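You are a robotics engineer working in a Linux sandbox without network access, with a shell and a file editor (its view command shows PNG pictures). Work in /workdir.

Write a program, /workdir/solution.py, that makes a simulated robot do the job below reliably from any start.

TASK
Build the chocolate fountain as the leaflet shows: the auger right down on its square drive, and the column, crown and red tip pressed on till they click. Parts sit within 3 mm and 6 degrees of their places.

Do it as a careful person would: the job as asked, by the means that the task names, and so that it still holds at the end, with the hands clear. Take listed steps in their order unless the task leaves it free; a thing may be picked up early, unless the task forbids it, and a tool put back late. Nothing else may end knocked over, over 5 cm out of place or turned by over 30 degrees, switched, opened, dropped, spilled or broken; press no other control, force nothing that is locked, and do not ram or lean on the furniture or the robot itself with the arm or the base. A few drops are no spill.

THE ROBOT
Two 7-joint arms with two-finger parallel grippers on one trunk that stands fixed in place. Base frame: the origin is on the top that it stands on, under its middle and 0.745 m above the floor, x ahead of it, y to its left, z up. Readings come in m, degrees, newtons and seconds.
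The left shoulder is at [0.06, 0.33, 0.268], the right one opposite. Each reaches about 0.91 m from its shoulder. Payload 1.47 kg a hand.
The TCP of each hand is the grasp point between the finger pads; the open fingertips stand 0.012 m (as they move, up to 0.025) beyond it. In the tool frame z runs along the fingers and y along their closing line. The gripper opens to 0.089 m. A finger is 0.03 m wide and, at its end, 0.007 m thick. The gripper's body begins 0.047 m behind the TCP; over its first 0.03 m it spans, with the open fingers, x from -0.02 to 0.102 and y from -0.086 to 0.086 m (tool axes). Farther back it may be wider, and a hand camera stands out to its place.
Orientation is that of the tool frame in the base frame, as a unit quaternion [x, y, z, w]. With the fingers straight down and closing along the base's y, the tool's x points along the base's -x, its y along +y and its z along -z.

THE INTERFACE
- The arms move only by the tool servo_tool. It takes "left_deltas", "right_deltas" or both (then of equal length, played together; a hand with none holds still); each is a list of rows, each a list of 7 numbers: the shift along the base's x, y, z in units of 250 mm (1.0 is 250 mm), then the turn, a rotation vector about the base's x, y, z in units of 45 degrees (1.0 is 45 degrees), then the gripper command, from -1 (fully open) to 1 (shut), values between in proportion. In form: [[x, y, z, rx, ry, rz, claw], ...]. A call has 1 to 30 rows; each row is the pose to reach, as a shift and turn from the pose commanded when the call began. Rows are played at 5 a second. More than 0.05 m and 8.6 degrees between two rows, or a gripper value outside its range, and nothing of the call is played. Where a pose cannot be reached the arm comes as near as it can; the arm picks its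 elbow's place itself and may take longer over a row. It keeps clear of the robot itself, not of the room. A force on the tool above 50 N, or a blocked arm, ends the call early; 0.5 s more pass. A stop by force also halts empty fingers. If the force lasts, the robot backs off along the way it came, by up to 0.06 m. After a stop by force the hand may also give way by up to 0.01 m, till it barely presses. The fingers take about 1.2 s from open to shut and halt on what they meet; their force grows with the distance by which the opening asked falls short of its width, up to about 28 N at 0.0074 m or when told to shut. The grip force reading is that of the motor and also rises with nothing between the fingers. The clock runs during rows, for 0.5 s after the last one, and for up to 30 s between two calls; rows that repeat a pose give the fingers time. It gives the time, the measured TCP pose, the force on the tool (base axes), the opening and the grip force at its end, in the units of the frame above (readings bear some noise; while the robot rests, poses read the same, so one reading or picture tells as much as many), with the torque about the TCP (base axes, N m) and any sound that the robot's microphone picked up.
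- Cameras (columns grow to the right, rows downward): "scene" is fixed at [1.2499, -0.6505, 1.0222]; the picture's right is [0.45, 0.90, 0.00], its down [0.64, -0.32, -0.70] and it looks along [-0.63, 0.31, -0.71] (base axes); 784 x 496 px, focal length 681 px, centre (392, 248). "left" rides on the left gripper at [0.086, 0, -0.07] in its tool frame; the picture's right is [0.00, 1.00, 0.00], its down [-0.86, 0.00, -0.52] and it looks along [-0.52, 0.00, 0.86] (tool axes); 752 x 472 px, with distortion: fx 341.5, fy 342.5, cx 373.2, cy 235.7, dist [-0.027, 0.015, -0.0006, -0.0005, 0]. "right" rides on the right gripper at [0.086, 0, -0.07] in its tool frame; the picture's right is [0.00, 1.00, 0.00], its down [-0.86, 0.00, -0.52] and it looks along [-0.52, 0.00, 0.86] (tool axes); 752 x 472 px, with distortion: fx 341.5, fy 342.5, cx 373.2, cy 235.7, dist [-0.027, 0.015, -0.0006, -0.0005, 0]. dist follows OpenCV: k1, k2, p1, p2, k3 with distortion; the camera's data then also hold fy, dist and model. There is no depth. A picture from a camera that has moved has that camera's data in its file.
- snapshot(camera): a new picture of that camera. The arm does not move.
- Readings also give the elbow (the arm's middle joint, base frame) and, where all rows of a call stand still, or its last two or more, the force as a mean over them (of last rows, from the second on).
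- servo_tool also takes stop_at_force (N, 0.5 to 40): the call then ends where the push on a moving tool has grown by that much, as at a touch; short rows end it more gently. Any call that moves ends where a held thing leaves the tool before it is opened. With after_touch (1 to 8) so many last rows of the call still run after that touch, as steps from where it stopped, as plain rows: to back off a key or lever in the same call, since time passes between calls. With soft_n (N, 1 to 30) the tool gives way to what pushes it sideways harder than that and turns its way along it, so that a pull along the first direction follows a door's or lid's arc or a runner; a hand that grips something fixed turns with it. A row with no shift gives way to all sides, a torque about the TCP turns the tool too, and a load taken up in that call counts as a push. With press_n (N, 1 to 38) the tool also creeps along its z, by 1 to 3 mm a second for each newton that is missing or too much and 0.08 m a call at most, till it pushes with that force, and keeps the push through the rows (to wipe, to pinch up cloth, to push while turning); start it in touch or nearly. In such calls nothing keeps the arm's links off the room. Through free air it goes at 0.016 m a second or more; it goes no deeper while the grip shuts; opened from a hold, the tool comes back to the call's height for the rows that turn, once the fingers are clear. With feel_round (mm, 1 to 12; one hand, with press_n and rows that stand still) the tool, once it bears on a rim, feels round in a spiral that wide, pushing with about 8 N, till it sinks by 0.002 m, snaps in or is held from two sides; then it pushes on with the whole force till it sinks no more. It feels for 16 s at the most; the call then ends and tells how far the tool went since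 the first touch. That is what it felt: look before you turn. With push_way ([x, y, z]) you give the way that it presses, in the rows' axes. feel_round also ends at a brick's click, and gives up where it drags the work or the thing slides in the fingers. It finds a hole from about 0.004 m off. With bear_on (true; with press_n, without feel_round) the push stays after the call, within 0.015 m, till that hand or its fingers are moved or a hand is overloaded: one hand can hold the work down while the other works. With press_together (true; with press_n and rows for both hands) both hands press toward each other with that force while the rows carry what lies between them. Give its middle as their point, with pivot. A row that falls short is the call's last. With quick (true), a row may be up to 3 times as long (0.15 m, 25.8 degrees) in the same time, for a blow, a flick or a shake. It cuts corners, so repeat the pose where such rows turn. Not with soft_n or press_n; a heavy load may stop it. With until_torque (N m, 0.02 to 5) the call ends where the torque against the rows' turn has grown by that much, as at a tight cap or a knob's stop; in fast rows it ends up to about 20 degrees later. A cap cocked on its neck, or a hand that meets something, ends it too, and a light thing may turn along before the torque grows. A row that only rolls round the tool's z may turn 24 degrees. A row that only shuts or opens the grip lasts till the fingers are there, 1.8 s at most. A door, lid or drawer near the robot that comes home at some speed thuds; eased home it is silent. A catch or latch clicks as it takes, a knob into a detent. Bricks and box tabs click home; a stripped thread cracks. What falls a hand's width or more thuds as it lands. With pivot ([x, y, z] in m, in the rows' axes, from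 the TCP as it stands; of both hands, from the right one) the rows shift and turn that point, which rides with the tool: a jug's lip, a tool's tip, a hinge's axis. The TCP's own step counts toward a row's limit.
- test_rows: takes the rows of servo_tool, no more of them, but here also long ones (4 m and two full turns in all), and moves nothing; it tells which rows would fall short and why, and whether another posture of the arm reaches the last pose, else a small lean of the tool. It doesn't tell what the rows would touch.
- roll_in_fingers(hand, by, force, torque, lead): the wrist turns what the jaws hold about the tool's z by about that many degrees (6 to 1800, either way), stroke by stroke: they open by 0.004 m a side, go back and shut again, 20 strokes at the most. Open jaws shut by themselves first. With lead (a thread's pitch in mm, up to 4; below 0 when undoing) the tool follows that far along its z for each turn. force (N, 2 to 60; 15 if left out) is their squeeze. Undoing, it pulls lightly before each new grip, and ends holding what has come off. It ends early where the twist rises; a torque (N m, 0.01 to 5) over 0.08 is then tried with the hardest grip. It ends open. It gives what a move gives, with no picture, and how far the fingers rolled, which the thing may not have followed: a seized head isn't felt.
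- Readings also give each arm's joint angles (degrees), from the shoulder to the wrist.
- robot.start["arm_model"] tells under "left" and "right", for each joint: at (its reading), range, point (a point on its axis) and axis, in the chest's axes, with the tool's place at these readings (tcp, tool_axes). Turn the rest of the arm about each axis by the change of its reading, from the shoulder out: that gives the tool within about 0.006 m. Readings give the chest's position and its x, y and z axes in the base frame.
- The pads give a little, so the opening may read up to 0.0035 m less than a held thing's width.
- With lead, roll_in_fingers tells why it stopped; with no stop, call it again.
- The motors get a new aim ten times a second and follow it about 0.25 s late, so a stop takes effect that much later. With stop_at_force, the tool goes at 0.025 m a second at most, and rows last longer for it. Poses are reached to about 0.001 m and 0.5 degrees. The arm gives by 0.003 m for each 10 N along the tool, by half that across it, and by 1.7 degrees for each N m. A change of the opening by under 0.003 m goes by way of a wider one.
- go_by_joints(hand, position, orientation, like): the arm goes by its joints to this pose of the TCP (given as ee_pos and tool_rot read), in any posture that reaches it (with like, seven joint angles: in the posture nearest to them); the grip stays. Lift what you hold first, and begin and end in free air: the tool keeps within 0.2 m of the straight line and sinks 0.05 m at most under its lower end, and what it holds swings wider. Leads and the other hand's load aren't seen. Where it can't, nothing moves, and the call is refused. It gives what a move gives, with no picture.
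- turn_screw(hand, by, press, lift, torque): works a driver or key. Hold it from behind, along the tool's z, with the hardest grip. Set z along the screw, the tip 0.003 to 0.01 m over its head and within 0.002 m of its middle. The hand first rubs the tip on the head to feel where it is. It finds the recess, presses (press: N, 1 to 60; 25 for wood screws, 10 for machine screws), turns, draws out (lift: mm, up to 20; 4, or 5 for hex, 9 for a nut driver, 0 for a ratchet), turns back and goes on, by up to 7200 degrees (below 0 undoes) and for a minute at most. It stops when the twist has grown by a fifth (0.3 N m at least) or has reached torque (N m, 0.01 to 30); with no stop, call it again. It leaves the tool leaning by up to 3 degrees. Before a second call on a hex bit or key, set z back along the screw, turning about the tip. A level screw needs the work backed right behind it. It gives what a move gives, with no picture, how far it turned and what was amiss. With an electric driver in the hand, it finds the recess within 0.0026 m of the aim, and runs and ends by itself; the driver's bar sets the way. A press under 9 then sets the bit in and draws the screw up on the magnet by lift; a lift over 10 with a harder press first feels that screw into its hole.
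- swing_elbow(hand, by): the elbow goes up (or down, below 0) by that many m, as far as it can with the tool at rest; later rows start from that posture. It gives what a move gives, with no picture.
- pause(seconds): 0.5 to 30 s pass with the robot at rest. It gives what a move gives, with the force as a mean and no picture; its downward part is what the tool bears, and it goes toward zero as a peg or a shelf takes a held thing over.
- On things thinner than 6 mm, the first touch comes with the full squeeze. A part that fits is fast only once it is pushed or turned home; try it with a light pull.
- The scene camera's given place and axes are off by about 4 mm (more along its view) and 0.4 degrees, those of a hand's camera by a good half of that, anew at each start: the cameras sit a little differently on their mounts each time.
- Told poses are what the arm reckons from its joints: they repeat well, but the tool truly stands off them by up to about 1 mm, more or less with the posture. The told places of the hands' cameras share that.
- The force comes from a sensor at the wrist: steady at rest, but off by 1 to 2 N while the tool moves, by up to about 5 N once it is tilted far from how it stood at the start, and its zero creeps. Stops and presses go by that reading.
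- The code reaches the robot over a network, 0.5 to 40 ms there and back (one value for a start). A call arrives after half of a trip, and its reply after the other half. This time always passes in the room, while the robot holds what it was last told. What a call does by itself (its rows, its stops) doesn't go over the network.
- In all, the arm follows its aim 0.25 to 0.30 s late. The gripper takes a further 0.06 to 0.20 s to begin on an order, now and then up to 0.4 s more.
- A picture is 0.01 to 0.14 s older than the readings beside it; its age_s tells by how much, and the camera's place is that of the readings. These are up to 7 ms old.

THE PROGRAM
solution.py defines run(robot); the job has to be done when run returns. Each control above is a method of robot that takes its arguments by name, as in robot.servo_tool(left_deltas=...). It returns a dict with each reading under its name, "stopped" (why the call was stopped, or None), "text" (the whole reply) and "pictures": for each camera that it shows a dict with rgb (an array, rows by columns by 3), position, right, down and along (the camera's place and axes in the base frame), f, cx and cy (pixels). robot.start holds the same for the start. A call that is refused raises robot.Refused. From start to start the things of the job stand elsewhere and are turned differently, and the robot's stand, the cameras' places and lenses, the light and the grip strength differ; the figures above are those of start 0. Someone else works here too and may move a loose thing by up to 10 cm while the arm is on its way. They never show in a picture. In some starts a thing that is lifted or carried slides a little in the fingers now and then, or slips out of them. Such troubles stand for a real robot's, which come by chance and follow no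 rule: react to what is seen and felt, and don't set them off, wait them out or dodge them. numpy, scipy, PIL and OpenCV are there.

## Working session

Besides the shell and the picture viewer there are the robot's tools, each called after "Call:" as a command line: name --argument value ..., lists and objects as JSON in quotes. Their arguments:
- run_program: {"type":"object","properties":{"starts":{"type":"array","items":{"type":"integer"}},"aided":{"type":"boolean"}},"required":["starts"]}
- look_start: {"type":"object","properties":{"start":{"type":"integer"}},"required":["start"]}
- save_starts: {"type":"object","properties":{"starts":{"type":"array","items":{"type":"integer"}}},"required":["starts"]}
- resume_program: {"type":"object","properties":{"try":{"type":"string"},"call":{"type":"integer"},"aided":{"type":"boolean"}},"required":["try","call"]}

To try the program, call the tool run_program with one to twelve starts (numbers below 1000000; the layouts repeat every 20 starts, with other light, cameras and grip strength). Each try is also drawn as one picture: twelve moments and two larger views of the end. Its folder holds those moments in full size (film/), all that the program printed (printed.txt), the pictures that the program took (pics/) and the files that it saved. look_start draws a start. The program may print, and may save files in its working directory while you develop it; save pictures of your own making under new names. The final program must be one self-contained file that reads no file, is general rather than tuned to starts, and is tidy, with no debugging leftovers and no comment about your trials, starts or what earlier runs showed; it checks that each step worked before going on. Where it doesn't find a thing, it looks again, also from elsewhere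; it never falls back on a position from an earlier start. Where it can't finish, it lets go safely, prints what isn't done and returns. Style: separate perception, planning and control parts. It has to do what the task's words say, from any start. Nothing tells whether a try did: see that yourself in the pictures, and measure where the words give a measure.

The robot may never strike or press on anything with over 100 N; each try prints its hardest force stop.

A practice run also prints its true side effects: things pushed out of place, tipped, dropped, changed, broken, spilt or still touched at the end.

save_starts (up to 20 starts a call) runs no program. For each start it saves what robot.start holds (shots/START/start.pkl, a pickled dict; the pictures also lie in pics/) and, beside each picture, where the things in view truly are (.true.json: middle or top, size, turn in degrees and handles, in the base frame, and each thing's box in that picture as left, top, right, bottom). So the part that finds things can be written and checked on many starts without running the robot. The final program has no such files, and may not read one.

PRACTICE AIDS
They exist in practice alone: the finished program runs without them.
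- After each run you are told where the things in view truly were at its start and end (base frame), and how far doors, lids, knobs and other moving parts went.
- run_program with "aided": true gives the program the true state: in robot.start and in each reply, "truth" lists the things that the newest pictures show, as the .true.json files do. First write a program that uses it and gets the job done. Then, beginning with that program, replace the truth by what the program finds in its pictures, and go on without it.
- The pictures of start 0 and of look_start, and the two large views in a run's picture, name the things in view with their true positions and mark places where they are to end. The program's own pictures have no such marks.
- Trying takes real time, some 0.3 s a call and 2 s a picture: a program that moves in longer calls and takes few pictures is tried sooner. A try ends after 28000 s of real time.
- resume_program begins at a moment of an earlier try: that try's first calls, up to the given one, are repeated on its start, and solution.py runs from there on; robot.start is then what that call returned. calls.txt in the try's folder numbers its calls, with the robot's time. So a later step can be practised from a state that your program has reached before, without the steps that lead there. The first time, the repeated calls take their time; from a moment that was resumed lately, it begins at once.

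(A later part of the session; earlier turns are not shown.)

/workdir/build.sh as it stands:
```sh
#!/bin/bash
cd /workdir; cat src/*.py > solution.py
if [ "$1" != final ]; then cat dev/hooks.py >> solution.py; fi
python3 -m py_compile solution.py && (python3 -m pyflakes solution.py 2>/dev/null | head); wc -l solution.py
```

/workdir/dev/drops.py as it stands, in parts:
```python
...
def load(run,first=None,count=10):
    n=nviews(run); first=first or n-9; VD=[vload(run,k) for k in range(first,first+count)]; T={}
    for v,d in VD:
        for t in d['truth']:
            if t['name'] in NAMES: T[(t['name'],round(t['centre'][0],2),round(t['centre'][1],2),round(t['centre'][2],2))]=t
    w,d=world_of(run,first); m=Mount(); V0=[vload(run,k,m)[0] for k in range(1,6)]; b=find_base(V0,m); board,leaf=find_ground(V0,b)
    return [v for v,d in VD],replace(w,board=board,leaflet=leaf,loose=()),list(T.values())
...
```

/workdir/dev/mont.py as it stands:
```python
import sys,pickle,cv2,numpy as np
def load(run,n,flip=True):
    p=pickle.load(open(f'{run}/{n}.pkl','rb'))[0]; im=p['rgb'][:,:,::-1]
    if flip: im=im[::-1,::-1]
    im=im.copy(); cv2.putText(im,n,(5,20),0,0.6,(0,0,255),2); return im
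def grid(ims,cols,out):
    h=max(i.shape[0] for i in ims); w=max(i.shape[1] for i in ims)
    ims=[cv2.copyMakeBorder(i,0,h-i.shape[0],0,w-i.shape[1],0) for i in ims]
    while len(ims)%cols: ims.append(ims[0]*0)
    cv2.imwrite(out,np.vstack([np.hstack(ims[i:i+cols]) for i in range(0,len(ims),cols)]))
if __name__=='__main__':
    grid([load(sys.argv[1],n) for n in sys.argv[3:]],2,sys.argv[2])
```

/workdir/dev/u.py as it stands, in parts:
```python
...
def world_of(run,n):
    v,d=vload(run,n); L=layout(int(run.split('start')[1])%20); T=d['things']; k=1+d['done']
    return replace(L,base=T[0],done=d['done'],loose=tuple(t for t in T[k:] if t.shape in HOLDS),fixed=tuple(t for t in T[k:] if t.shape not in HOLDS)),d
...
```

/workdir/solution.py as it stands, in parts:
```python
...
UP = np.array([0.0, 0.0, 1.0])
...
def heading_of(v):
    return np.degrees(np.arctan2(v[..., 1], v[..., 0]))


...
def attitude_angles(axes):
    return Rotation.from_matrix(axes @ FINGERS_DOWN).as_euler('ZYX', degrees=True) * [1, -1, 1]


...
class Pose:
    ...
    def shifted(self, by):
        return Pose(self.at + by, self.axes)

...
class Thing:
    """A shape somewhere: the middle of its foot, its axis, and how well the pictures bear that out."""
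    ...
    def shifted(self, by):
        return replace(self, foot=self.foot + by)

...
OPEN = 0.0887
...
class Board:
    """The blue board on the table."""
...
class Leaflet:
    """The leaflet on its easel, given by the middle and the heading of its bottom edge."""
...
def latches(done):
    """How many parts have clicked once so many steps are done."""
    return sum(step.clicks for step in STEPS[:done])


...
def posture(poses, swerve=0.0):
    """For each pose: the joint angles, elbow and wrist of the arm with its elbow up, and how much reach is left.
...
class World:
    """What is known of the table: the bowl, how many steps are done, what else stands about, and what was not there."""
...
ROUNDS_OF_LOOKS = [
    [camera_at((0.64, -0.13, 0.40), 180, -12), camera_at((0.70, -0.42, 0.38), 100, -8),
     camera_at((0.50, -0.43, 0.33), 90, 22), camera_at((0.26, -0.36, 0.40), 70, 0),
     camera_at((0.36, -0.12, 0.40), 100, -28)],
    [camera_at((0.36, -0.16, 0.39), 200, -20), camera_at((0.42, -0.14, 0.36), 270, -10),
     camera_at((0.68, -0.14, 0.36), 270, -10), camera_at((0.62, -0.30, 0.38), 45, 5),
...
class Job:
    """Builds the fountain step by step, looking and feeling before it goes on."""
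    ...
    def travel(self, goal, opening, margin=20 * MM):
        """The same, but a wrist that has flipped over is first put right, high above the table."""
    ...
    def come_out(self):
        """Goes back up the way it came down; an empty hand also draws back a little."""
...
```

Call:
run_program --starts '[522,523,524,525,526,527,528,529,538,539]'

```text
start 522: the program ran to its end; ended at 448 s after 256 calls; force stops 0; side effects: none; picture: runs/033_start522/film.png
truly, at the start (base frame, m): white auger middle [0.82, -0.085, 0.099], turned 0.0 degrees; brown spacer middle [0.356, -0.374, 0.009], turned -144.0 degrees; large fountain tier middle [0.48, -0.1, 0.023], turned 0.0 degrees; brown spacer middle [0.338, -0.194, 0.019], turned -169.0 degrees; medium fountain tier middle [0.68, -0.095, 0.023], turned 0.0 degrees; brown spacer middle [0.878, -0.187, 0.019], turned 9.0 degrees; small fountain tier middle [0.294, -0.083, 0.023], turned 70.0 degrees; fountain column middle [0.459, -0.366, 0.081], turned 64.0 degrees; copper crown middle [0.75, -0.355, 0.018], turned 50.0 degrees; red auger tip middle [0.718, -0.211, 0.02], turned -108.0 degrees; chocolate fountain leaflet middle [0.639, 0.08, 0.133], turned 1.0 degrees; chocolate fountain base middle [0.59, -0.255, 0.052], turned 0.0 degrees; blue party board middle [0.59, -0.195, 0.028], turned 0.0 degrees
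truly, at the end (base frame, m): white auger middle [0.59, -0.255, 0.153], turned 90.0 degrees; brown spacer middle [0.59, -0.255, 0.093], turned -144.0 degrees; large fountain tier middle [0.591, -0.255, 0.115], turned -15.0 degrees; brown spacer middle [0.59, -0.255, 0.137], turned -139.0 degrees; medium fountain tier middle [0.591, -0.255, 0.159], turned -30.0 degrees; brown spacer middle [0.59, -0.254, 0.181], turned -66.0 degrees; small fountain tier middle [0.59, -0.256, 0.203], turned -3.0 degrees; fountain column middle [0.59, -0.255, 0.145], turned 64.0 degrees; copper crown middle [0.59, -0.255, 0.227], turned 54.0 degrees; red auger tip middle [0.59, -0.255, 0.243], turned -106.0 degrees; chocolate fountain base middle [0.59, -0.255, 0.052], turned 0.0 degrees
The fountain is built.

start 523: the program ran to its end; ended at 440 s after 265 calls; force stops 0; side effects: none; picture: runs/033_start523/film.png
truly, at the start (base frame, m): white auger middle [0.77, -0.085, 0.099], turned 0.0 degrees; brown spacer middle [0.221, -0.225, 0.016], turned 76.0 degrees; large fountain tier middle [0.43, -0.1, 0.023], turned 0.0 degrees; brown spacer middle [0.33, -0.273, 0.019], turned -80.0 degrees; medium fountain tier middle [0.674, -0.083, 0.023], turned 118.0 degrees; brown spacer middle [0.836, -0.265, 0.019], turned 125.0 degrees; small fountain tier middle [0.302, -0.124, 0.023], turned 173.0 degrees; fountain column middle [0.407, -0.338, 0.091], turned 71.0 degrees; copper crown middle [0.684, -0.254, 0.019], turned -14.0 degrees; red auger tip middle [0.695, -0.177, 0.02], turned -86.0 degrees; chocolate fountain leaflet middle [0.576, 0.123, 0.133], turned -2.0 degrees; chocolate fountain base middle [0.54, -0.255, 0.052], turned 0.0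 degrees; blue party board middle [0.54, -0.195, 0.028], turned 0.0 degrees
truly, at the end (base frame, m): white auger middle [0.54, -0.256, 0.153], turned 1.0 degrees; large fountain tier middle [0.54, -0.256, 0.115], turned 59.0 degrees; brown spacer middle [0.54, -0.255, 0.093], turned -81.0 degrees; medium fountain tier middle [0.541, -0.255, 0.159], turned 103.0 degrees; brown spacer middle [0.54, -0.255, 0.181], turned 140.0 degrees; small fountain tier middle [0.54, -0.255, 0.203], turned 158.0 degrees; fountain column middle [0.54, -0.255, 0.145], turned 71.0 degrees; copper crown middle [0.54, -0.255, 0.227], turned -15.0 degrees; red auger tip middle [0.54, -0.256, 0.243], turned -86.0 degrees; chocolate fountain base middle [0.54, -0.255, 0.052], turned 0.0 degrees
Looking again: the large tier is not in the fingers.
The fountain is built.

start 524: the program ran to its end; ended at 511 s after 286 calls; force stops 0; side effects: none; picture: runs/033_start524/film.png
truly, at the start (base frame, m): white auger middle [0.72, -0.085, 0.099], turned 0.0 degrees; brown spacer middle [0.157, -0.1, 0.009], turned -157.0 degrees; large fountain tier middle [0.38, -0.1, 0.023], turned 0.0 degrees; brown spacer middle [0.175, -0.196, 0.018], turned 115.0 degrees; medium fountain tier middle [0.644, -0.086, 0.023], turned -1.0 degrees; brown spacer middle [0.768, -0.122, 0.019], turned 169.0 degrees; small fountain tier middle [0.32, -0.216, 0.023], turned 84.0 degrees; fountain column middle [0.216, -0.287, 0.091], turned -62.0 degrees; copper crown middle [0.631, -0.294, 0.019], turned 106.0 degrees; red auger tip middle [0.684, -0.163, 0.02], turned 33.0 degrees; chocolate fountain leaflet middle [0.47, 0.112, 0.133], turned 1.0 degrees; chocolate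 fountain base middle [0.49, -0.255, 0.052], turned 0.0 degrees; blue party board middle [0.49, -0.195, 0.028], turned 0.0 degrees
truly, at the end (base frame, m): white auger middle [0.49, -0.255, 0.153], turned 0.0 degrees; large fountain tier middle [0.49, -0.255, 0.115], turned 30.0 degrees; medium fountain tier middle [0.49, -0.255, 0.159], turned -16.0 degrees; brown spacer middle [0.49, -0.255, 0.137], turned 170.0 degrees; small fountain tier middle [0.49, -0.255, 0.203], turned 83.0 degrees; fountain column middle [0.49, -0.255, 0.145], turned -62.0 degrees; copper crown middle [0.49, -0.255, 0.227], turned 106.0 degrees; red auger tip middle [0.49, -0.255, 0.242], turned 33.0 degrees; chocolate fountain base middle [0.49, -0.255, 0.052], turned 0.0 degrees; chocolate fountain leaflet middle [0.47, 0.112, 0.133], turned 1.0 degrees; blue party board middle [0.49, -0.195, 0.028], turned 0.0 degrees
Looking again: the spacer is not where it was.
Looking again: the small tier is not where it was.
The fountain is built.

start 525: the program ran to its end; ended at 501 s after 289 calls; force stops 0; side effects: none; picture: runs/033_start525/film.png
truly, at the start (base frame, m): white auger middle [0.82, -0.085, 0.099], turned 0.0 degrees; brown spacer middle [0.587, -0.047, 0.019], turned 122.0 degrees; large fountain tier middle [0.48, -0.1, 0.023], turned 0.0 degrees; brown spacer middle [0.361, -0.37, 0.014], turned 88.0 degrees; medium fountain tier middle [0.68, -0.095, 0.023], turned 0.0 degrees; brown spacer middle [0.885, -0.137, 0.019], turned -64.0 degrees; small fountain tier middle [0.303, -0.139, 0.023], turned 68.0 degrees; fountain column middle [0.346, -0.261, 0.091], turned -73.0 degrees; copper crown middle [0.737, -0.37, 0.014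], turned -121.0 degrees; red auger tip middle [0.769, -0.241, 0.02], turned -129.0 degrees; chocolate fountain base middle [0.59, -0.255, 0.052], turned 0.0 degrees; blue party board middle [0.59, -0.195, 0.028], turned 0.0 degrees; chocolate fountain leaflet middle [0.607, 0.103, 0.133], turned 0.0 degrees
truly, at the end (base frame, m): white auger middle [0.59, -0.255, 0.153], turned 91.0 degrees; brown spacer middle [0.59, -0.254, 0.181], turned 78.0 degrees; large fountain tier middle [0.591, -0.255, 0.115], turned -15.0 degrees; brown spacer middle [0.591, -0.255, 0.093], turned 163.0 degrees; medium fountain tier middle [0.59, -0.255, 0.159], turned -14.0 degrees; brown spacer middle [0.59, -0.256, 0.137], turned -174.0 degrees; small fountain tier middle [0.59, -0.254, 0.203], turned 73.0 degrees; fountain column middle [0.59, -0.255, 0.145], turned -73.0 degrees; copper crown middle [0.59, -0.255, 0.227], turned -106.0 degrees; red auger tip middle [0.59, -0.255, 0.242], turned -128.0 degrees; chocolate fountain base middle [0.59, -0.255, 0.052], turned 0.0 degrees
Looking again: the spacer is not in the fingers.
The fountain is built.

start 526: the program ran to its end; ended at 363 s after 217 calls; force stops 0; side effects: none; picture: runs/033_start526/film.png
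truly, at the start (base frame, m): white auger middle [0.72, -0.085, 0.099], turned 0.0 degrees; brown spacer middle [0.205, -0.003, 0.009], turned 105.0 degrees; large fountain tier middle [0.38, -0.1, 0.023], turned 0.0 degrees; brown spacer middle [0.169, -0.274, 0.016], turned 19.0 degrees; medium fountain tier middle [0.815, -0.107, 0.02], turned -155.0 degrees; brown spacer middle [0.762, -0.23, 0.019], turned -116.0 degrees; small fountain tier middle [0.211, -0.111, 0.023], turned 147.0 degrees; fountain column middle [0.307, -0.259, 0.091], turned -177.0 degrees; copper crown middle [0.688, -0.327, 0.019], turned 57.0 degrees; red auger tip middle [0.609, -0.154, 0.02], turned 118.0 degrees; chocolate fountain leaflet middle [0.531, 0.116, 0.133], turned 1.0 degrees; chocolate fountain base middle [0.49, -0.255, 0.052], turned 0.0 degrees; blue party board middle [0.49, -0.195, 0.028], turned 0.0 degrees
truly, at the end (base frame, m): white auger middle [0.49, -0.255, 0.153], turned -2.0 degrees; large fountain tier middle [0.49, -0.255, 0.115], turned 45.0 degrees; medium fountain tier middle [0.49, -0.255, 0.159], turned -170.0 degrees; small fountain tier middle [0.49, -0.255, 0.203], turned 163.0 degrees; fountain column middle [0.49, -0.255, 0.145], turned -177.0 degrees; copper crown middle [0.49, -0.255, 0.227], turned 57.0 degrees; red auger tip middle [0.49, -0.255, 0.242], turned 119.0 degrees; chocolate fountain base middle [0.49, -0.255, 0.052], turned 0.0 degrees; blue party board middle [0.49, -0.195, 0.028], turned 0.0 degrees
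The fountain is built.

start 527: the program ran to its end; ended at 469 s after 261 calls; force stops 0; side effects: none; picture: runs/033_start527/film.png
truly, at the start (base frame, m): white auger middle [0.72, -0.085, 0.099], turned 0.0 degrees; brown spacer middle [0.357, -0.289, 0.019], turned 175.0 degrees; large fountain tier middle [0.38, -0.1, 0.023], turned 0.0 degrees; brown spacer middle [0.152, -0.122, 0.009], turned 85.0 degrees; medium fountain tier middle [0.781, -0.291, 0.023], turned -108.0 degrees; brown spacer middle [0.81, -0.163, 0.016], turned -92.0 degrees; small fountain tier middle [0.252, -0.125, 0.023], turned 174.0 degrees; fountain column middle [0.311, -0.235, 0.091], turned -174.0 degrees; copper crown middle [0.645, -0.305, 0.019], turned 0.0 degrees; red auger tip middle [0.678, -0.13, 0.02], turned 45.0 degrees; chocolate fountain leaflet middle [0.511, 0.141, 0.133], turned 4.0 degrees; chocolate fountain base middle [0.49, -0.255, 0.052], turned 0.0 degrees; blue party board middle [0.49, -0.195, 0.028], turned 0.0 degrees
truly, at the end (base frame, m): white auger middle [0.49, -0.255, 0.153], turned 1.0 degrees; brown spacer middle [0.49, -0.255, 0.181], turned 175.0 degrees; large fountain tier middle [0.49, -0.254, 0.115], turned -12.0 degrees; medium fountain tier middle [0.491, -0.255, 0.159], turned -107.0 degrees; brown spacer middle [0.491, -0.255, 0.093], turned -165.0 degrees; small fountain tier middle [0.49, -0.255, 0.203], turned 156.0 degrees; fountain column middle [0.49, -0.255, 0.145], turned -176.0 degrees; copper crown middle [0.49, -0.255, 0.227], turned 0.0 degrees; red auger tip middle [0.49, -0.255, 0.243], turned 45.0 degrees; chocolate fountain base middle [0.49, -0.255, 0.052], turned 0.0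 degrees; chocolate fountain leaflet middle [0.511, 0.141, 0.133], turned 4.0 degrees; blue party board middle [0.49, -0.195, 0.028], turned 0.0 degrees
Looking again: the column is not in the fingers.
The fountain is built.

start 528: the program ran to its end; ended at 496 s after 392 calls; force stops 0; side effects: none; picture: runs/033_start528/film.png
truly, at the start (base frame, m): white auger middle [0.72, -0.085, 0.099], turned 0.0 degrees; brown spacer middle [0.22, -0.234, 0.019], turned 33.0 degrees; large fountain tier middle [0.38, -0.1, 0.023], turned 0.0 degrees; brown spacer middle [0.324, -0.37, 0.014], turned -34.0 degrees; medium fountain tier middle [0.587, -0.065, 0.023], turned 175.0 degrees; brown spacer middle [0.766, -0.153, 0.019], turned -49.0 degrees; small fountain tier middle [0.18, -0.024, 0.019], turned -23.0 degrees; fountain column middle [0.205, -0.31, 0.091], turned 165.0 degrees; copper crown middle [0.648, -0.346, 0.019], turned 121.0 degrees; red auger tip middle [0.671, -0.145, 0.02], turned -119.0 degrees; chocolate fountain base middle [0.49, -0.255, 0.052], turned 0.0 degrees; chocolate fountain leaflet middle [0.576, 0.107, 0.133], turned 2.0 degrees; blue party board middle [0.49, -0.195, 0.028], turned 0.0 degrees
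truly, at the end (base frame, m): white auger middle [0.49, -0.255, 0.153], turned 1.0 degrees; large fountain tier middle [0.49, -0.255, 0.115], turned 45.0 degrees; brown spacer middle [0.49, -0.255, 0.137], turned -36.0 degrees; medium fountain tier middle [0.49, -0.255, 0.159], turned 131.0 degrees; brown spacer middle [0.706, -0.222, 0.019], turned -52.0 degrees; small fountain tier middle [0.18, -0.024, 0.019], turned -23.0 degrees; fountain column middle [0.49, -0.255, 0.145], turned 165.0 degrees; copper crown middle [0.648, -0.346, 0.019], turned 121.0 degrees; red auger tip middle [0.671, -0.145, 0.02], turned -119.0 degrees; chocolate fountain base middle [0.49, -0.255, 0.052], turned 0.0 degrees; blue party board middle [0.49, -0.195, 0.028], turned 0.0 degrees; chocolate fountain leaflet middle [0.576, 0.107, 0.133], turned 2.0 degrees
Looking again: the spacer is not where it was.
Looking again: the bowl is not to be seen.
Looking again: the bowl is not to be seen.
Looking again: the bowl is not to be seen.
Looking again: the bowl is not to be seen.
Looking again: the bowl is not to be seen.
Looking again: the bowl is not to be seen.
Not finished: the bowl is not to be seen. Still to be put on: spacer, small tier, crown, red tip.

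start 529: the program ran to its end; ended at 480 s after 275 calls; force stops 0; side effects: none; picture: runs/033_start529/film.png
truly, at the start (base frame, m): white auger middle [0.82, -0.085, 0.099], turned 0.0 degrees; brown spacer middle [0.294, -0.165, 0.019], turned -81.0 degrees; large fountain tier middle [0.48, -0.1, 0.023], turned 0.0 degrees; brown spacer middle [0.452, -0.318, 0.019], turned -65.0 degrees; medium fountain tier middle [0.68, -0.095, 0.023], turned 0.0 degrees; brown spacer middle [0.862, -0.21, 0.019], turned 28.0 degrees; small fountain tier middle [0.313, -0.025, 0.02], turned -111.0 degrees; fountain column middle [0.388, -0.332, 0.091], turned -40.0 degrees; copper crown middle [0.774, -0.278, 0.019], turned -18.0 degrees; red auger tip middle [0.706, -0.209, 0.02], turned -75.0 degrees; chocolate fountain base middle [0.59, -0.255, 0.052], turned 0.0 degrees; blue party board middle [0.59, -0.195, 0.028], turned 0.0 degrees; chocolate fountain leaflet middle [0.705, 0.12, 0.133], turned -5.0 degrees
truly, at the end (base frame, m): white auger middle [0.59, -0.255, 0.153], turned 84.0 degrees; brown spacer middle [0.59, -0.255, 0.137], turned -20.0 degrees; large fountain tier middle [0.59, -0.255, 0.115], turned 0.0 degrees; brown spacer middle [0.59, -0.256, 0.181], turned -65.0 degrees; medium fountain tier middle [0.591, -0.255, 0.159], turned -14.0 degrees; small fountain tier middle [0.59, -0.255, 0.203], turned -125.0 degrees; fountain column middle [0.59, -0.255, 0.145], turned -40.0 degrees; copper crown middle [0.59, -0.255, 0.227], turned -18.0 degrees; red auger tip middle [0.59, -0.255, 0.243], turned -177.0 degrees; chocolate fountain base middle [0.59, -0.255, 0.052], turned 0.0 degrees
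The fountain is built.

start 538: the program ran to its end; ended at 368 s after 224 calls; force stops 0; side effects: none; picture: runs/033_start538/film.png
truly, at the start (base frame, m): white auger middle [0.77, -0.085, 0.099], turned 0.0 degrees; brown spacer middle [0.357, -0.26, 0.019], turned -6.0 degrees; large fountain tier middle [0.43, -0.1, 0.023], turned 0.0 degrees; brown spacer middle [0.272, -0.052, 0.019], turned 27.0 degrees; medium fountain tier middle [0.63, -0.095, 0.023], turned 0.0 degrees; brown spacer middle [0.781, -0.169, 0.019], turned -108.0 degrees; small fountain tier middle [0.291, -0.15, 0.023], turned 99.0 degrees; fountain column middle [0.245, -0.319, 0.091], turned -18.0 degrees; copper crown middle [0.695, -0.305, 0.019], turned 0.0 degrees; red auger tip middle [0.692, -0.218, 0.02], turned -6.0 degrees; chocolate fountain leaflet middle [0.639, 0.117, 0.133], turned 6.0 degrees; blue party board middle [0.54, -0.195, 0.028], turned 0.0 degrees; chocolate fountain base middle [0.54, -0.255, 0.052], turned 0.0 degrees
truly, at the end (base frame, m): white auger middle [0.54, -0.255, 0.153], turned 0.0 degrees; brown spacer middle [0.54, -0.255, 0.137], turned -6.0 degrees; large fountain tier middle [0.541, -0.255, 0.115], turned 0.0 degrees; brown spacer middle [0.54, -0.254, 0.093], turned 73.0 degrees; medium fountain tier middle [0.541, -0.255, 0.159], turned -14.0 degrees; brown spacer middle [0.54, -0.254, 0.181], turned -107.0 degrees; small fountain tier middle [0.54, -0.254, 0.203], turned 103.0 degrees; fountain column middle [0.54, -0.255, 0.145], turned -18.0 degrees; copper crown middle [0.54, -0.255, 0.227], turned 0.0 degrees; red auger tip middle [0.54, -0.255, 0.242], turned -5.0 degrees; chocolate fountain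 base middle [0.54, -0.255, 0.052], turned 0.0 degrees
The fountain is built.

start 539: the program ran to its end; ended at 404 s after 237 calls; force stops 0; side effects: none; picture: runs/033_start539/film.png
truly, at the start (base frame, m): white auger middle [0.82, -0.085, 0.099], turned 0.0 degrees; brown spacer middle [0.335, -0.157, 0.019], turned 88.0 degrees; large fountain tier middle [0.48, -0.1, 0.023], turned 0.0 degrees; brown spacer middle [0.308, -0.285, 0.019], turned 25.0 degrees; medium fountain tier middle [0.718, -0.081, 0.023], turned -82.0 degrees; brown spacer middle [0.756, -0.219, 0.019], turned -85.0 degrees; small fountain tier middle [0.253, -0.048, 0.018], turned -52.0 degrees; fountain column middle [0.415, -0.278, 0.091], turned -135.0 degrees; copper crown middle [0.764, -0.361, 0.016], turned -18.0 degrees; red auger tip middle [0.71, -0.174, 0.02], turned 20.0 degrees; chocolate fountain leaflet middle [0.617, 0.146, 0.133], turned 11.0 degrees; chocolate fountain base middle [0.59, -0.255, 0.052], turned 0.0 degrees; blue party board middle [0.59, -0.195, 0.028], turned 0.0 degrees
truly, at the end (base frame, m): white auger middle [0.59, -0.255, 0.153], turned 90.0 degrees; brown spacer middle [0.59, -0.255, 0.137], turned 103.0 degrees; large fountain tier middle [0.59, -0.255, 0.115], turned -15.0 degrees; brown spacer middle [0.59, -0.256, 0.093], turned 0.0 degrees; medium fountain tier middle [0.59, -0.255, 0.159], turned -96.0 degrees; brown spacer middle [0.59, -0.255, 0.181], turned -86.0 degrees; small fountain tier middle [0.59, -0.255, 0.203], turned 23.0 degrees; fountain column middle [0.59, -0.255, 0.145], turned -135.0 degrees; copper crown middle [0.59, -0.255, 0.227], turned -20.0 degrees; red auger tip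 middle [0.59, -0.255, 0.243], turned 34.0 degrees; chocolate fountain base middle [0.59, -0.255, 0.052], turned 0.0 degrees
The fountain is built.
```

```bash
cd /workdir && cat dev/pic.py && ls runs/033_start528 runs/033_start528/pics | head -150 | tr '\n' ' ' && grep -n snapshot runs/033_start528/calls.txt | sed -n 28,50p | tr '\n' ' '
```

```text
from u import *
def pview(run,n,w,mount):
    j=json.load(open(f'/workdir/runs/{run}/pics/{n:03d}_right.json'))
    j['rgb']=cv2.imread(f'/workdir/runs/{run}/pics/{n:03d}_right.png')[...,::-1]
    return mkview(j,w,mount)
runs/033_start528: calls.txt film film.png pics printed.txt solution.py  runs/033_start528/pics: 000_left.json 000_left.png 000_right.json 000_right.png 000_scene.json 000_scene.png 004_right.json 004_right.png 010_right.json 010_right.png 012_right.json 012_right.png 016_right.json 016_right.png 018_right.json 018_right.png 027_right.json 027_right.png 030_right.json 030_right.png 035_right.json 035_right.png 045_right.json 045_right.png 055_right.json 055_right.png 059_right.json 059_right.png 065_right.json 065_right.png 079_right.json 079_right.png 082_right.json 082_right.png 087_right.json 087_right.png 095_right.json 095_right.png 100_right.json 100_right.png 103_right.json 103_right.png 112_right.json 112_right.png 119_right.json 119_right.png 123_right.json 123_right.png 126_right.json 126_right.png 132_right.json 132_right.png 139_right.json 139_right.png 142_right.json 142_right.png 145_right.json 145_right.png 150_right.json 150_right.png 157_right.json 157_right.png 169_right.json 169_right.png 172_right.json 172_right.png 131:131 241.6 s snapshot 142:142 258.3 s snapshot 145:145 263.3 s snapshot 
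```

View /workdir/runs/033_start528/film.png

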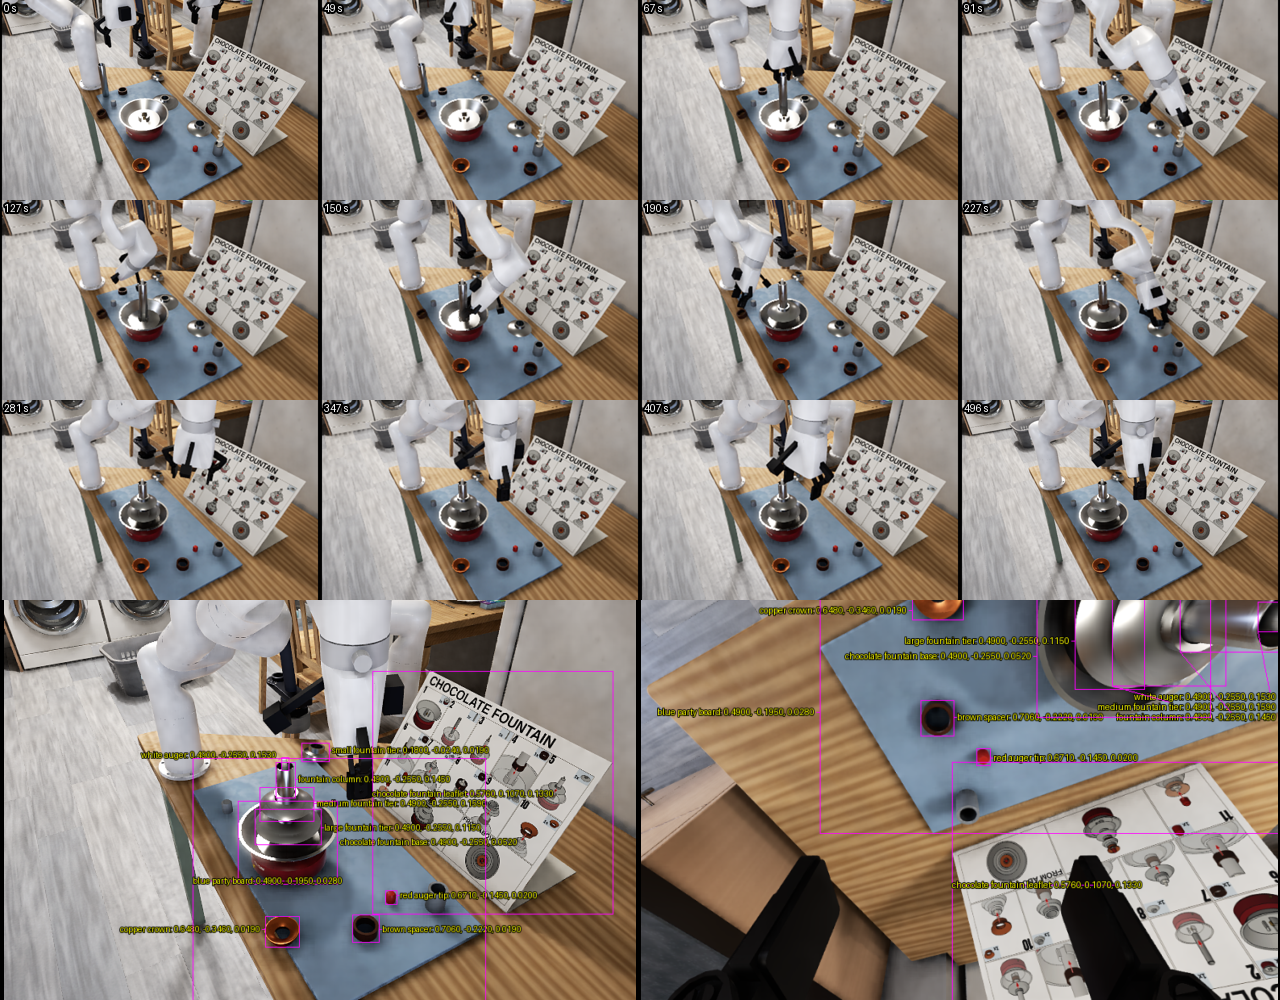

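```bash
cd /workdir && sed -n 160,225p runs/033_start528/calls.txt | tr '\n' ';'; echo; tail -12 runs/033_start528/calls.txt | tr '\n' ';'; cat runs/033_start528/pics/172_right.json | head -c 600; ./build.sh
```

```text
160 280.8 s servo_tool;161 281.8 s servo_tool;162 282.8 s servo_tool;163 283.5 s servo_tool;164 284.3 s servo_tool;165 285.2 s servo_tool;166 286.0 s servo_tool;167 287.2 s servo_tool;168 288.1 s servo_tool;169 289.3 s swing_elbow;170 290.3 s servo_tool;171 291.3 s swing_elbow;172 292.4 s servo_tool;173 293.1 s servo_tool;174 293.9 s servo_tool;175 294.6 s servo_tool;176 295.6 s swing_elbow;177 296.8 s servo_tool;178 297.9 s servo_tool;179 299.1 s servo_tool;180 300.1 s swing_elbow;181 301.4 s servo_tool;182 302.4 s servo_tool;183 303.4 s swing_elbow;184 304.5 s servo_tool;185 305.5 s servo_tool;186 306.4 s servo_tool;187 307.6 s swing_elbow;188 308.4 s servo_tool;189 309.2 s servo_tool;190 310.1 s servo_tool;191 310.9 s servo_tool;192 311.7 s servo_tool;193 312.8 s servo_tool;194 314.0 s swing_elbow;195 314.8 s servo_tool;196 315.8 s swing_elbow;197 316.5 s servo_tool;198 317.9 s servo_tool;199 318.8 s servo_tool;200 319.6 s servo_tool;201 320.3 s servo_tool;202 321.3 s servo_tool;203 322.3 s servo_tool;204 323.1 s servo_tool;205 323.8 s servo_tool;206 324.8 s servo_tool;207 325.5 s servo_tool;208 326.7 s servo_tool;209 327.7 s swing_elbow;210 328.7 s servo_tool;211 329.4 s servo_tool;212 330.2 s servo_tool;213 330.9 s servo_tool;214 332.0 s swing_elbow;215 332.7 s servo_tool;216 333.7 s servo_tool;217 334.7 s swing_elbow;218 335.4 s servo_tool;219 336.2 s servo_tool;220 337.5 s servo_tool;221 338.5 s swing_elbow;222 339.6 s servo_tool;223 340.8 s servo_tool;224 341.9 s servo_tool;225 342.9 s swing_elbow;
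381 484.7 s servo_tool;382 485.7 s swing_elbow;383 486.9 s servo_tool;384 488.1 s servo_tool;385 489.3 s servo_tool;386 490.5 s servo_tool;387 491.5 s swing_elbow;388 492.2 s servo_tool;389 493.2 s servo_tool;390 493.9 s servo_tool;391 494.7 s servo_tool;392 495.7 s servo_tool;{"position": [0.7333, -0.2721, 0.0367], "right": [-0.9662, 0.258, -0.0047], "down": [0.0712, 0.2837, 0.9563], "along": [0.2481, 0.9235, -0.2924], "f": 341.5, "cx": 373.2, "cy": 235.7, "fy": 342.5, "dist": [-0.027, 0.015, -0.0006, -0.0005, 0], "model": "radial", "age_s": 0.121}2257 solution.py
```

Call:
run_program --starts '[528]'

```text
start 528: the program ran to its end; ended at 354 s after 205 calls; force stops 0; side effects: none; picture: runs/034_start528/film.png
truly, at the start (base frame, m): white auger middle [0.72, -0.085, 0.099], turned 0.0 degrees; brown spacer middle [0.22, -0.234, 0.019], turned 33.0 degrees; large fountain tier middle [0.38, -0.1, 0.023], turned 0.0 degrees; brown spacer middle [0.324, -0.37, 0.014], turned -34.0 degrees; medium fountain tier middle [0.587, -0.065, 0.023], turned 175.0 degrees; brown spacer middle [0.766, -0.153, 0.019], turned -49.0 degrees; small fountain tier middle [0.18, -0.024, 0.019], turned -23.0 degrees; fountain column middle [0.205, -0.31, 0.091], turned 165.0 degrees; copper crown middle [0.648, -0.346, 0.019], turned 121.0 degrees; red auger tip middle [0.671, -0.145, 0.02], turned -119.0 degrees; chocolate fountain base middle [0.49, -0.255, 0.052], turned 0.0 degrees; chocolate fountain leaflet middle [0.576, 0.107, 0.133], turned 2.0 degrees; blue party board middle [0.49, -0.195, 0.028], turned 0.0 degrees
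truly, at the end (base frame, m): white auger middle [0.491, -0.256, 0.153], turned -1.0 degrees; large fountain tier middle [0.49, -0.255, 0.115], turned 45.0 degrees; brown spacer middle [0.49, -0.255, 0.137], turned -33.0 degrees; medium fountain tier middle [0.491, -0.255, 0.159], turned 130.0 degrees; brown spacer middle [0.49, -0.254, 0.181], turned -49.0 degrees; small fountain tier middle [0.49, -0.255, 0.203], turned -68.0 degrees; fountain column middle [0.49, -0.255, 0.145], turned 165.0 degrees; copper crown middle [0.49, -0.255, 0.227], turned 120.0 degrees; red auger tip middle [0.49, -0.256, 0.243], turned -119.0 degrees; chocolate fountain base middle [0.49, -0.255, 0.052], turned 0.0 degrees; blue party board middle [0.49, -0.195, 0.028], turned 0.0 degrees
The fountain is built.
t 354.1 wall 856 looks 44
```

```bash
cd /workdir && sed -n 138,162p runs/033_start528/calls.txt | tr '\n' ';'; echo; d=$(ls -d runs/*_start528 | tail -1); n=$(grep -n SETBACK $d/log.txt | head -1 | cut -d: -f1); sed -n "$((n-6)),$((n+45))p" $d/log.txt | cut -c1-230
```

```text
138 254.1 s servo_tool;139 255.4 s servo_tool;140 257.3 s servo_tool;141 258.3 s servo_tool;142 258.3 s snapshot;143 260.1 s servo_tool;144 263.3 s servo_tool;145 263.3 s snapshot;146 264.8 s servo_tool;147 266.3 s servo_tool;148 267.6 s servo_tool;149 269.1 s servo_tool;150 270.4 s servo_tool;151 272.9 s swing_elbow;152 273.7 s servo_tool;153 274.9 s swing_elbow;154 275.9 s servo_tool;155 276.6 s servo_tool;156 277.4 s servo_tool;157 278.4 s servo_tool;158 279.3 s servo_tool;159 280.1 s servo_tool;160 280.8 s servo_tool;161 281.8 s servo_tool;162 282.8 s servo_tool;sed: invalid option -- '6'
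Usage: sed [OPTION]... {script-only-if-no-other-script} [input-file]...

  -n, --quiet, --silent
                 suppress automatic printing of pattern space
      --debug
                 annotate program execution
  -e script, --expression=script
                 add the script to the commands to be executed
  -f script-file, --file=script-file
                 add the contents of script-file to the commands to be executed
  --follow-symlinks
                 follow symlinks when processing in place
  -i[SUFFIX], --in-place[=SUFFIX]
                 edit files in place (makes backup if SUFFIX supplied)
  -l N, --line-length=N
                 specify the desired line-wrap length for the 'l' command
  --posix
                 disable all GNU extensions.
  -E, -r, --regexp-extended
                 use extended regular expressions in the script
                 (for portability use POSIX -E).
  -s, --separate
                 consider files as separate rather than as a single,
                 continuous long stream.
      --sandbox
                 operate in sandbox mode (disable e/r/w commands).
  -u, --unbuffered
                 load minimal amounts of data from the input files and flush
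                 the output buffers more often
  -z, --null-data
                 separate lines by NUL characters
      --help     display this help and exit
      --version  output version information and exit

If no -e, --expression, -f, or --file option is given, then the first
non-option argument is taken as the sed script to interpret.  All
remaining arguments are names of input files; if no input files are
specified, then the standard input is read.

GNU sed home page: <https://www.gnu.org/software/sed/>.
General help using GNU software: <https://www.gnu.org/gethelp/>.
```

```bash
cd /workdir && cat > tmp/mk.py <<'EOF'
import sys; sys.path.insert(0,'dev')
from u import *
run,n=sys.argv[1],int(sys.argv[2])
w,d=world_of(run,n)
L=lambda a: 'np.array(%s)'%np.round(a,5).tolist()
N={v:k for k,v in vars(fount).items() if isinstance(v,Shape)}
T=lambda t:'Thing(%s,%s,%s)'%(N[t.shape],L(t.foot),L(t.axis))
print(f'''
def _job(robot):
    job = Job(robot); job.arm.latched = latches({w.done}); job.mount.error = {L(d['mount'])}
    job.world = World(Board({L(w.board.centre[:2])},0,(0.62,0.31)), Leaflet({L(w.leaflet.front[:2])},{heading_of(w.leaflet.axes[0])}), {T(w.base)}, {w.done}, ({','.join(map(T,w.loose))},), ({','.join(map(T,w.fixed))},))
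    return job
''')
EOF
grep -n "LOOK" runs/034_start528/log.txt | sed -n 26,32p; ./build.sh && OMP_NUM_THREADS=1 python3 tmp/mk.py 034_start528 30 >> solution.py && cat >> solution.py <<'EOF'
def _run(robot):
    job = _job(robot); print(job.world.done, job.arm.pose.at, attitude_angles(job.arm.pose.axes), job.arm.joints, job.arm.elbow, job.arm.opening)
    job.arm.claw = 1 - 2 * 0.062 / OPEN
    job.way_out = job.arm.pose.shifted(0.06 * UP); job.come_out()
    for pose in ROUNDS_OF_LOOKS[0][:3]:
        print(job.travel(pose, OPEN), job.arm.pose.at, pose.at, attitude_angles(job.arm.pose.axes), attitude_angles(pose.axes), job.arm.joints, posture([pose])[0])
EOF
python3 -m py_compile solution.py
```

```text
177:215.2 #117 LOOK 26 sight<take
183:221.8 #121 LOOK 27 line_up<put_on
192:232.5 #127 LOOK 28 put_on
200:241.3 #132 LOOK 29 sight<take
204:245.6 #135 LOOK 30 sight<take
210:252.7 #139 LOOK 31 line_up<put_on
219:262.3 #145 LOOK 32 put_on
2257 solution.py
```

Call:
resume_program --try "033_start528" --call 145

```text
start 528: the program ran to its end; ended at 279 s after 10 calls; force stops 0; side effects: none; picture: runs/035_start528/film.png
truly, at the start (base frame, m): white auger middle [0.72, -0.085, 0.099], turned 0.0 degrees; brown spacer middle [0.22, -0.234, 0.019], turned 33.0 degrees; large fountain tier middle [0.38, -0.1, 0.023], turned 0.0 degrees; brown spacer middle [0.324, -0.37, 0.014], turned -34.0 degrees; medium fountain tier middle [0.587, -0.065, 0.023], turned 175.0 degrees; brown spacer middle [0.766, -0.153, 0.019], turned -49.0 degrees; small fountain tier middle [0.18, -0.024, 0.019], turned -23.0 degrees; fountain column middle [0.205, -0.31, 0.091], turned 165.0 degrees; copper crown middle [0.648, -0.346, 0.019], turned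 121.0 degrees; red auger tip middle [0.671, -0.145, 0.02], turned -119.0 degrees; chocolate fountain base middle [0.49, -0.255, 0.052], turned 0.0 degrees; chocolate fountain leaflet middle [0.576, 0.107, 0.133], turned 2.0 degrees; blue party board middle [0.49, -0.195, 0.028], turned 0.0 degrees
truly, at the end (base frame, m): white auger middle [0.49, -0.255, 0.153], turned 1.0 degrees; large fountain tier middle [0.49, -0.255, 0.115], turned 45.0 degrees; brown spacer middle [0.49, -0.255, 0.137], turned -36.0 degrees; medium fountain tier middle [0.49, -0.255, 0.159], turned 131.0 degrees; brown spacer middle [0.706, -0.222, 0.019], turned -52.0 degrees; small fountain tier middle [0.18, -0.024, 0.019], turned -23.0 degrees; fountain column middle [0.49, -0.255, 0.145], turned 165.0 degrees; copper crown middle [0.648, -0.346, 0.019], turned 121.0 degrees; red auger tip middle [0.671, -0.145, 0.02], turned -119.0 degrees; chocolate fountain base middle [0.49, -0.255, 0.052], turned 0.0 degrees; blue party board middle [0.49, -0.195, 0.028], turned 0.0 degrees
6 [ 0.8 -0.2  0. ] [75.3 41.7 -0.4] [ 9.6 56.8 -9.5 70.6 62.  55.1 71.4] [ 0.3 -0.3  0.4] 0.0619
True [ 0.6 -0.1  0.3] [ 0.6 -0.1  0.3] [-179.8  -12.2   -0.1] [180. -12.   0.] [ 35.6   4.4 -12.8 101.   -4.   63.6  24.1] [[ 23.2   4.5   0.  100.7  -5.2  63.8  25. ]]
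True [ 0.7 -0.3  0.3] [ 0.7 -0.3  0.3] [100.   -8.1  -0. ] [100.  -8.   0.] [ 17.8  33.5 -26.4  63.1   6.5  84.1  75.1] [[ 1.6 31.5  0.  62.9 -7.9 84.5 82.3]]
True [ 0.5 -0.3  0.3] [ 0.5 -0.3  0.3] [89.8 22.2 -0.1] [90. 22. -0.] [ 17.6  -6.6 -26.5 113.9  19.6  76.2  76.2] [[-10.3  -5.7  -0.  113.4  22.2  77.4  73.8]]
t 279.3 wall 540 looks 0
```

```bash
cd /workdir && d=$(ls -d runs/*_start528 | tail -1); echo $d; cut -c1-200 $d/log.txt | head -50
```

```text
runs/035_start528
264.7 #1 move<come_out [ 760.1 -165.2  102.3] [75.2 41.8 -0.4] F [ 0.3 -1.  -0.7] w61.9 q    
266.5 #2 follow<travel [ 736.6 -161.7  154.2] [87.9 35.2 -0.5] F [ 0.6 -0.3 -1.1] w88.9 q [12, 48, -15, 65, 49, 71, 76]   
267.8 #3 follow<travel [ 700.8 -154.2  235.6] [108.1  25.1  -0.4] F [ 0.  -0.5 -0.2] w88.9 q [13, 48, -15, 48, 36, 91, 72]   
269.1 #4 follow<travel [ 663.4 -147.7  311.9] [127.5  15.   -0. ] F [ 0.9 -0.5 -0.7] w88.9 q [14, 52, -14, 24, 26, 110, 64]   
269.9 #5 follow<travel [ 663.4 -148.   311.6] [127.5  15.    0.1] F [ 1.1 -0.2 -0.6] w88.9 q [14, 53, -14, 22, 26, 111, 65]   
272.2 #6 follow<travel [ 569.6 -129.5  313.7] [-179.8  -12.2   -0.1] F [ 0.8 -0.7 -0.2] w88.9 q [35, 4, -12, 101, -4, 63, 24]   
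274.6 #7 follow<travel [ 639.1 -256.7  311.3] [133.1  -9.7  -0.1] F [ 1.3 -1.   0.1] w88.9 q [27, 17, -21, 84, -1, 73, 54]   
275.8 #8 follow<travel [ 666.4 -308.9  304.1] [113.6  -8.6   0.1] F [ 1.4 -0.4 -0.6] w88.9 q [22, 26, -24, 73, 2, 79, 66]   
276.9 #9 follow<travel [ 687.4 -346.2  297.9] [100.   -8.1  -0. ] F [ 1.3 -0.4 -0.6] w88.9 q [17, 33, -26, 63, 6, 84, 75]   
279.3 #10 follow<travel [ 499.9 -323.7  297.6] [89.8 22.2 -0.1] F [ 0.4 -0.6 -0.4] w88.9 q [17, -6, -26, 113, 19, 76, 76]   
```

```bash
cd /workdir && ./build.sh && OMP_NUM_THREADS=1 python3 tmp/mk.py 034_start528 30 >> solution.py && cp solution.py tmp/harness528.py && cat >> solution.py <<'EOF'
def _run(robot):
    job = _job(robot); print(job.arm.pose.at * 1e3, attitude_angles(job.arm.pose.axes), job.arm.joints, job.arm.elbow * 1e3, job.arm.opening)
    j, e, w, r = posture([job.arm.pose]); print('model', j, e * 1e3, w * 1e3, r * 1e3)
    print([(x['range']) for x in robot.start['arm_model']['right']['joints']] if 'arm_model' in robot.start else list(robot.start))
EOF
python3 - <<'EOF'
import pickle
d=pickle.load(open('/workdir/shots/0/start.pkl','rb')); print(d['arm_model']['right'])
EOF
```

```text
2257 solution.py
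{'at': [-47.01, -31.76, 25.74, 129.47, 13.37, 80.03, 152.85], 'range': [[-175.0, 175.0], [-116.0, 118.0], [-175.0, 175.0], [-3.0, 181.0], [-175.0, 175.0], [-95.0, 178.0], [-175.0, 175.0]], 'point': [[0.06, -0.33, 0.0], [0.06, -0.33, 0.0], [-0.0452, -0.2172, 0.2492], [-0.0011, -0.231, 0.2741], [0.319, -0.3747, 0.2885], [0.319, -0.3747, 0.2885], [0.3865, -0.4093, 0.1914]], 'axis': [[0.0, 0.0, 1.0], [0.7315, 0.6818, 0.0], [-0.3589, 0.385, 0.8503], [0.4072, 0.8843, -0.2286], [0.8765, -0.4487, -0.1744], [0.4555, 0.8902, -0.001], [-0.0017, -0.0003, -1.0]], 'slides': [False, False, False, False, False, False, False], 'tcp': [0.3863, -0.4094, 0.0416], 'tool_axes': [[-1.0, -0.0009, 0.0017], [-0.0009, 1.0, -0.0003], [-0.0017, -0.0003, -1.0]]}
```

Call:
resume_program --try "033_start528" --call 150

```text
start 528: the program ran to its end; ended at 270 s after 0 calls; force stops 0; side effects: none; picture: runs/036_start528/film.png
truly, at the start (base frame, m): white auger middle [0.72, -0.085, 0.099], turned 0.0 degrees; brown spacer middle [0.22, -0.234, 0.019], turned 33.0 degrees; large fountain tier middle [0.38, -0.1, 0.023], turned 0.0 degrees; brown spacer middle [0.324, -0.37, 0.014], turned -34.0 degrees; medium fountain tier middle [0.587, -0.065, 0.023], turned 175.0 degrees; brown spacer middle [0.766, -0.153, 0.019], turned -49.0 degrees; small fountain tier middle [0.18, -0.024, 0.019], turned -23.0 degrees; fountain column middle [0.205, -0.31, 0.091], turned 165.0 degrees; copper crown middle [0.648, -0.346, 0.019], turned 121.0 degrees; red auger tip middle [0.671, -0.145, 0.02], turned -119.0 degrees; chocolate fountain base middle [0.49, -0.255, 0.052], turned 0.0 degrees; chocolate fountain leaflet middle [0.576, 0.107, 0.133], turned 2.0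 degrees; blue party board middle [0.49, -0.195, 0.028], turned 0.0 degrees
truly, at the end (base frame, m): white auger middle [0.49, -0.255, 0.153], turned 1.0 degrees; large fountain tier middle [0.49, -0.255, 0.115], turned 45.0 degrees; medium fountain tier middle [0.49, -0.255, 0.159], turned 131.0 degrees; brown spacer middle [0.706, -0.222, 0.019], turned -52.0 degrees; small fountain tier middle [0.18, -0.024, 0.019], turned -23.0 degrees; fountain column middle [0.49, -0.255, 0.145], turned 165.0 degrees; copper crown middle [0.648, -0.346, 0.019], turned 121.0 degrees; red auger tip middle [0.671, -0.145, 0.02], turned -119.0 degrees; chocolate fountain base middle [0.49, -0.255, 0.052], turned 0.0 degrees; chocolate fountain leaflet middle [0.576, 0.107, 0.133], turned 2.0 degrees; blue party board middle [0.49, -0.195, 0.028], turned 0.0 degrees
[ 643.5 -143.4  315.4] [140.7   8.6  -0.2] [ 15.   66.1   8.1  -3.7   0.  122.2  57.9] [ 336.9 -248.1  339.2] 0.0889
model [[14.8 37.3  0.  49.5  7.2 98.1 54.7]] [[ 272.1 -274.1  469.2]] [[ 598.6 -188.1  565.9]] [11.3]
Traceback (most recent call last):
  File "solution.py", line 2198, in run
    try: _run(robot)
         ~~~~^^^^^^^
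  File "solution.py", line 2267, in _run
    print([(x['range']) for x in robot.start['arm_model']['right']['joints']] if 'arm_model' in robot.start else list(robot.start))
                                 ~~~~~~~~~~~~~~~~~~~~~~~~~~~~~~~~~^^^^^^^^^^
KeyError: 'joints'

t 0 wall 8 looks 0
```

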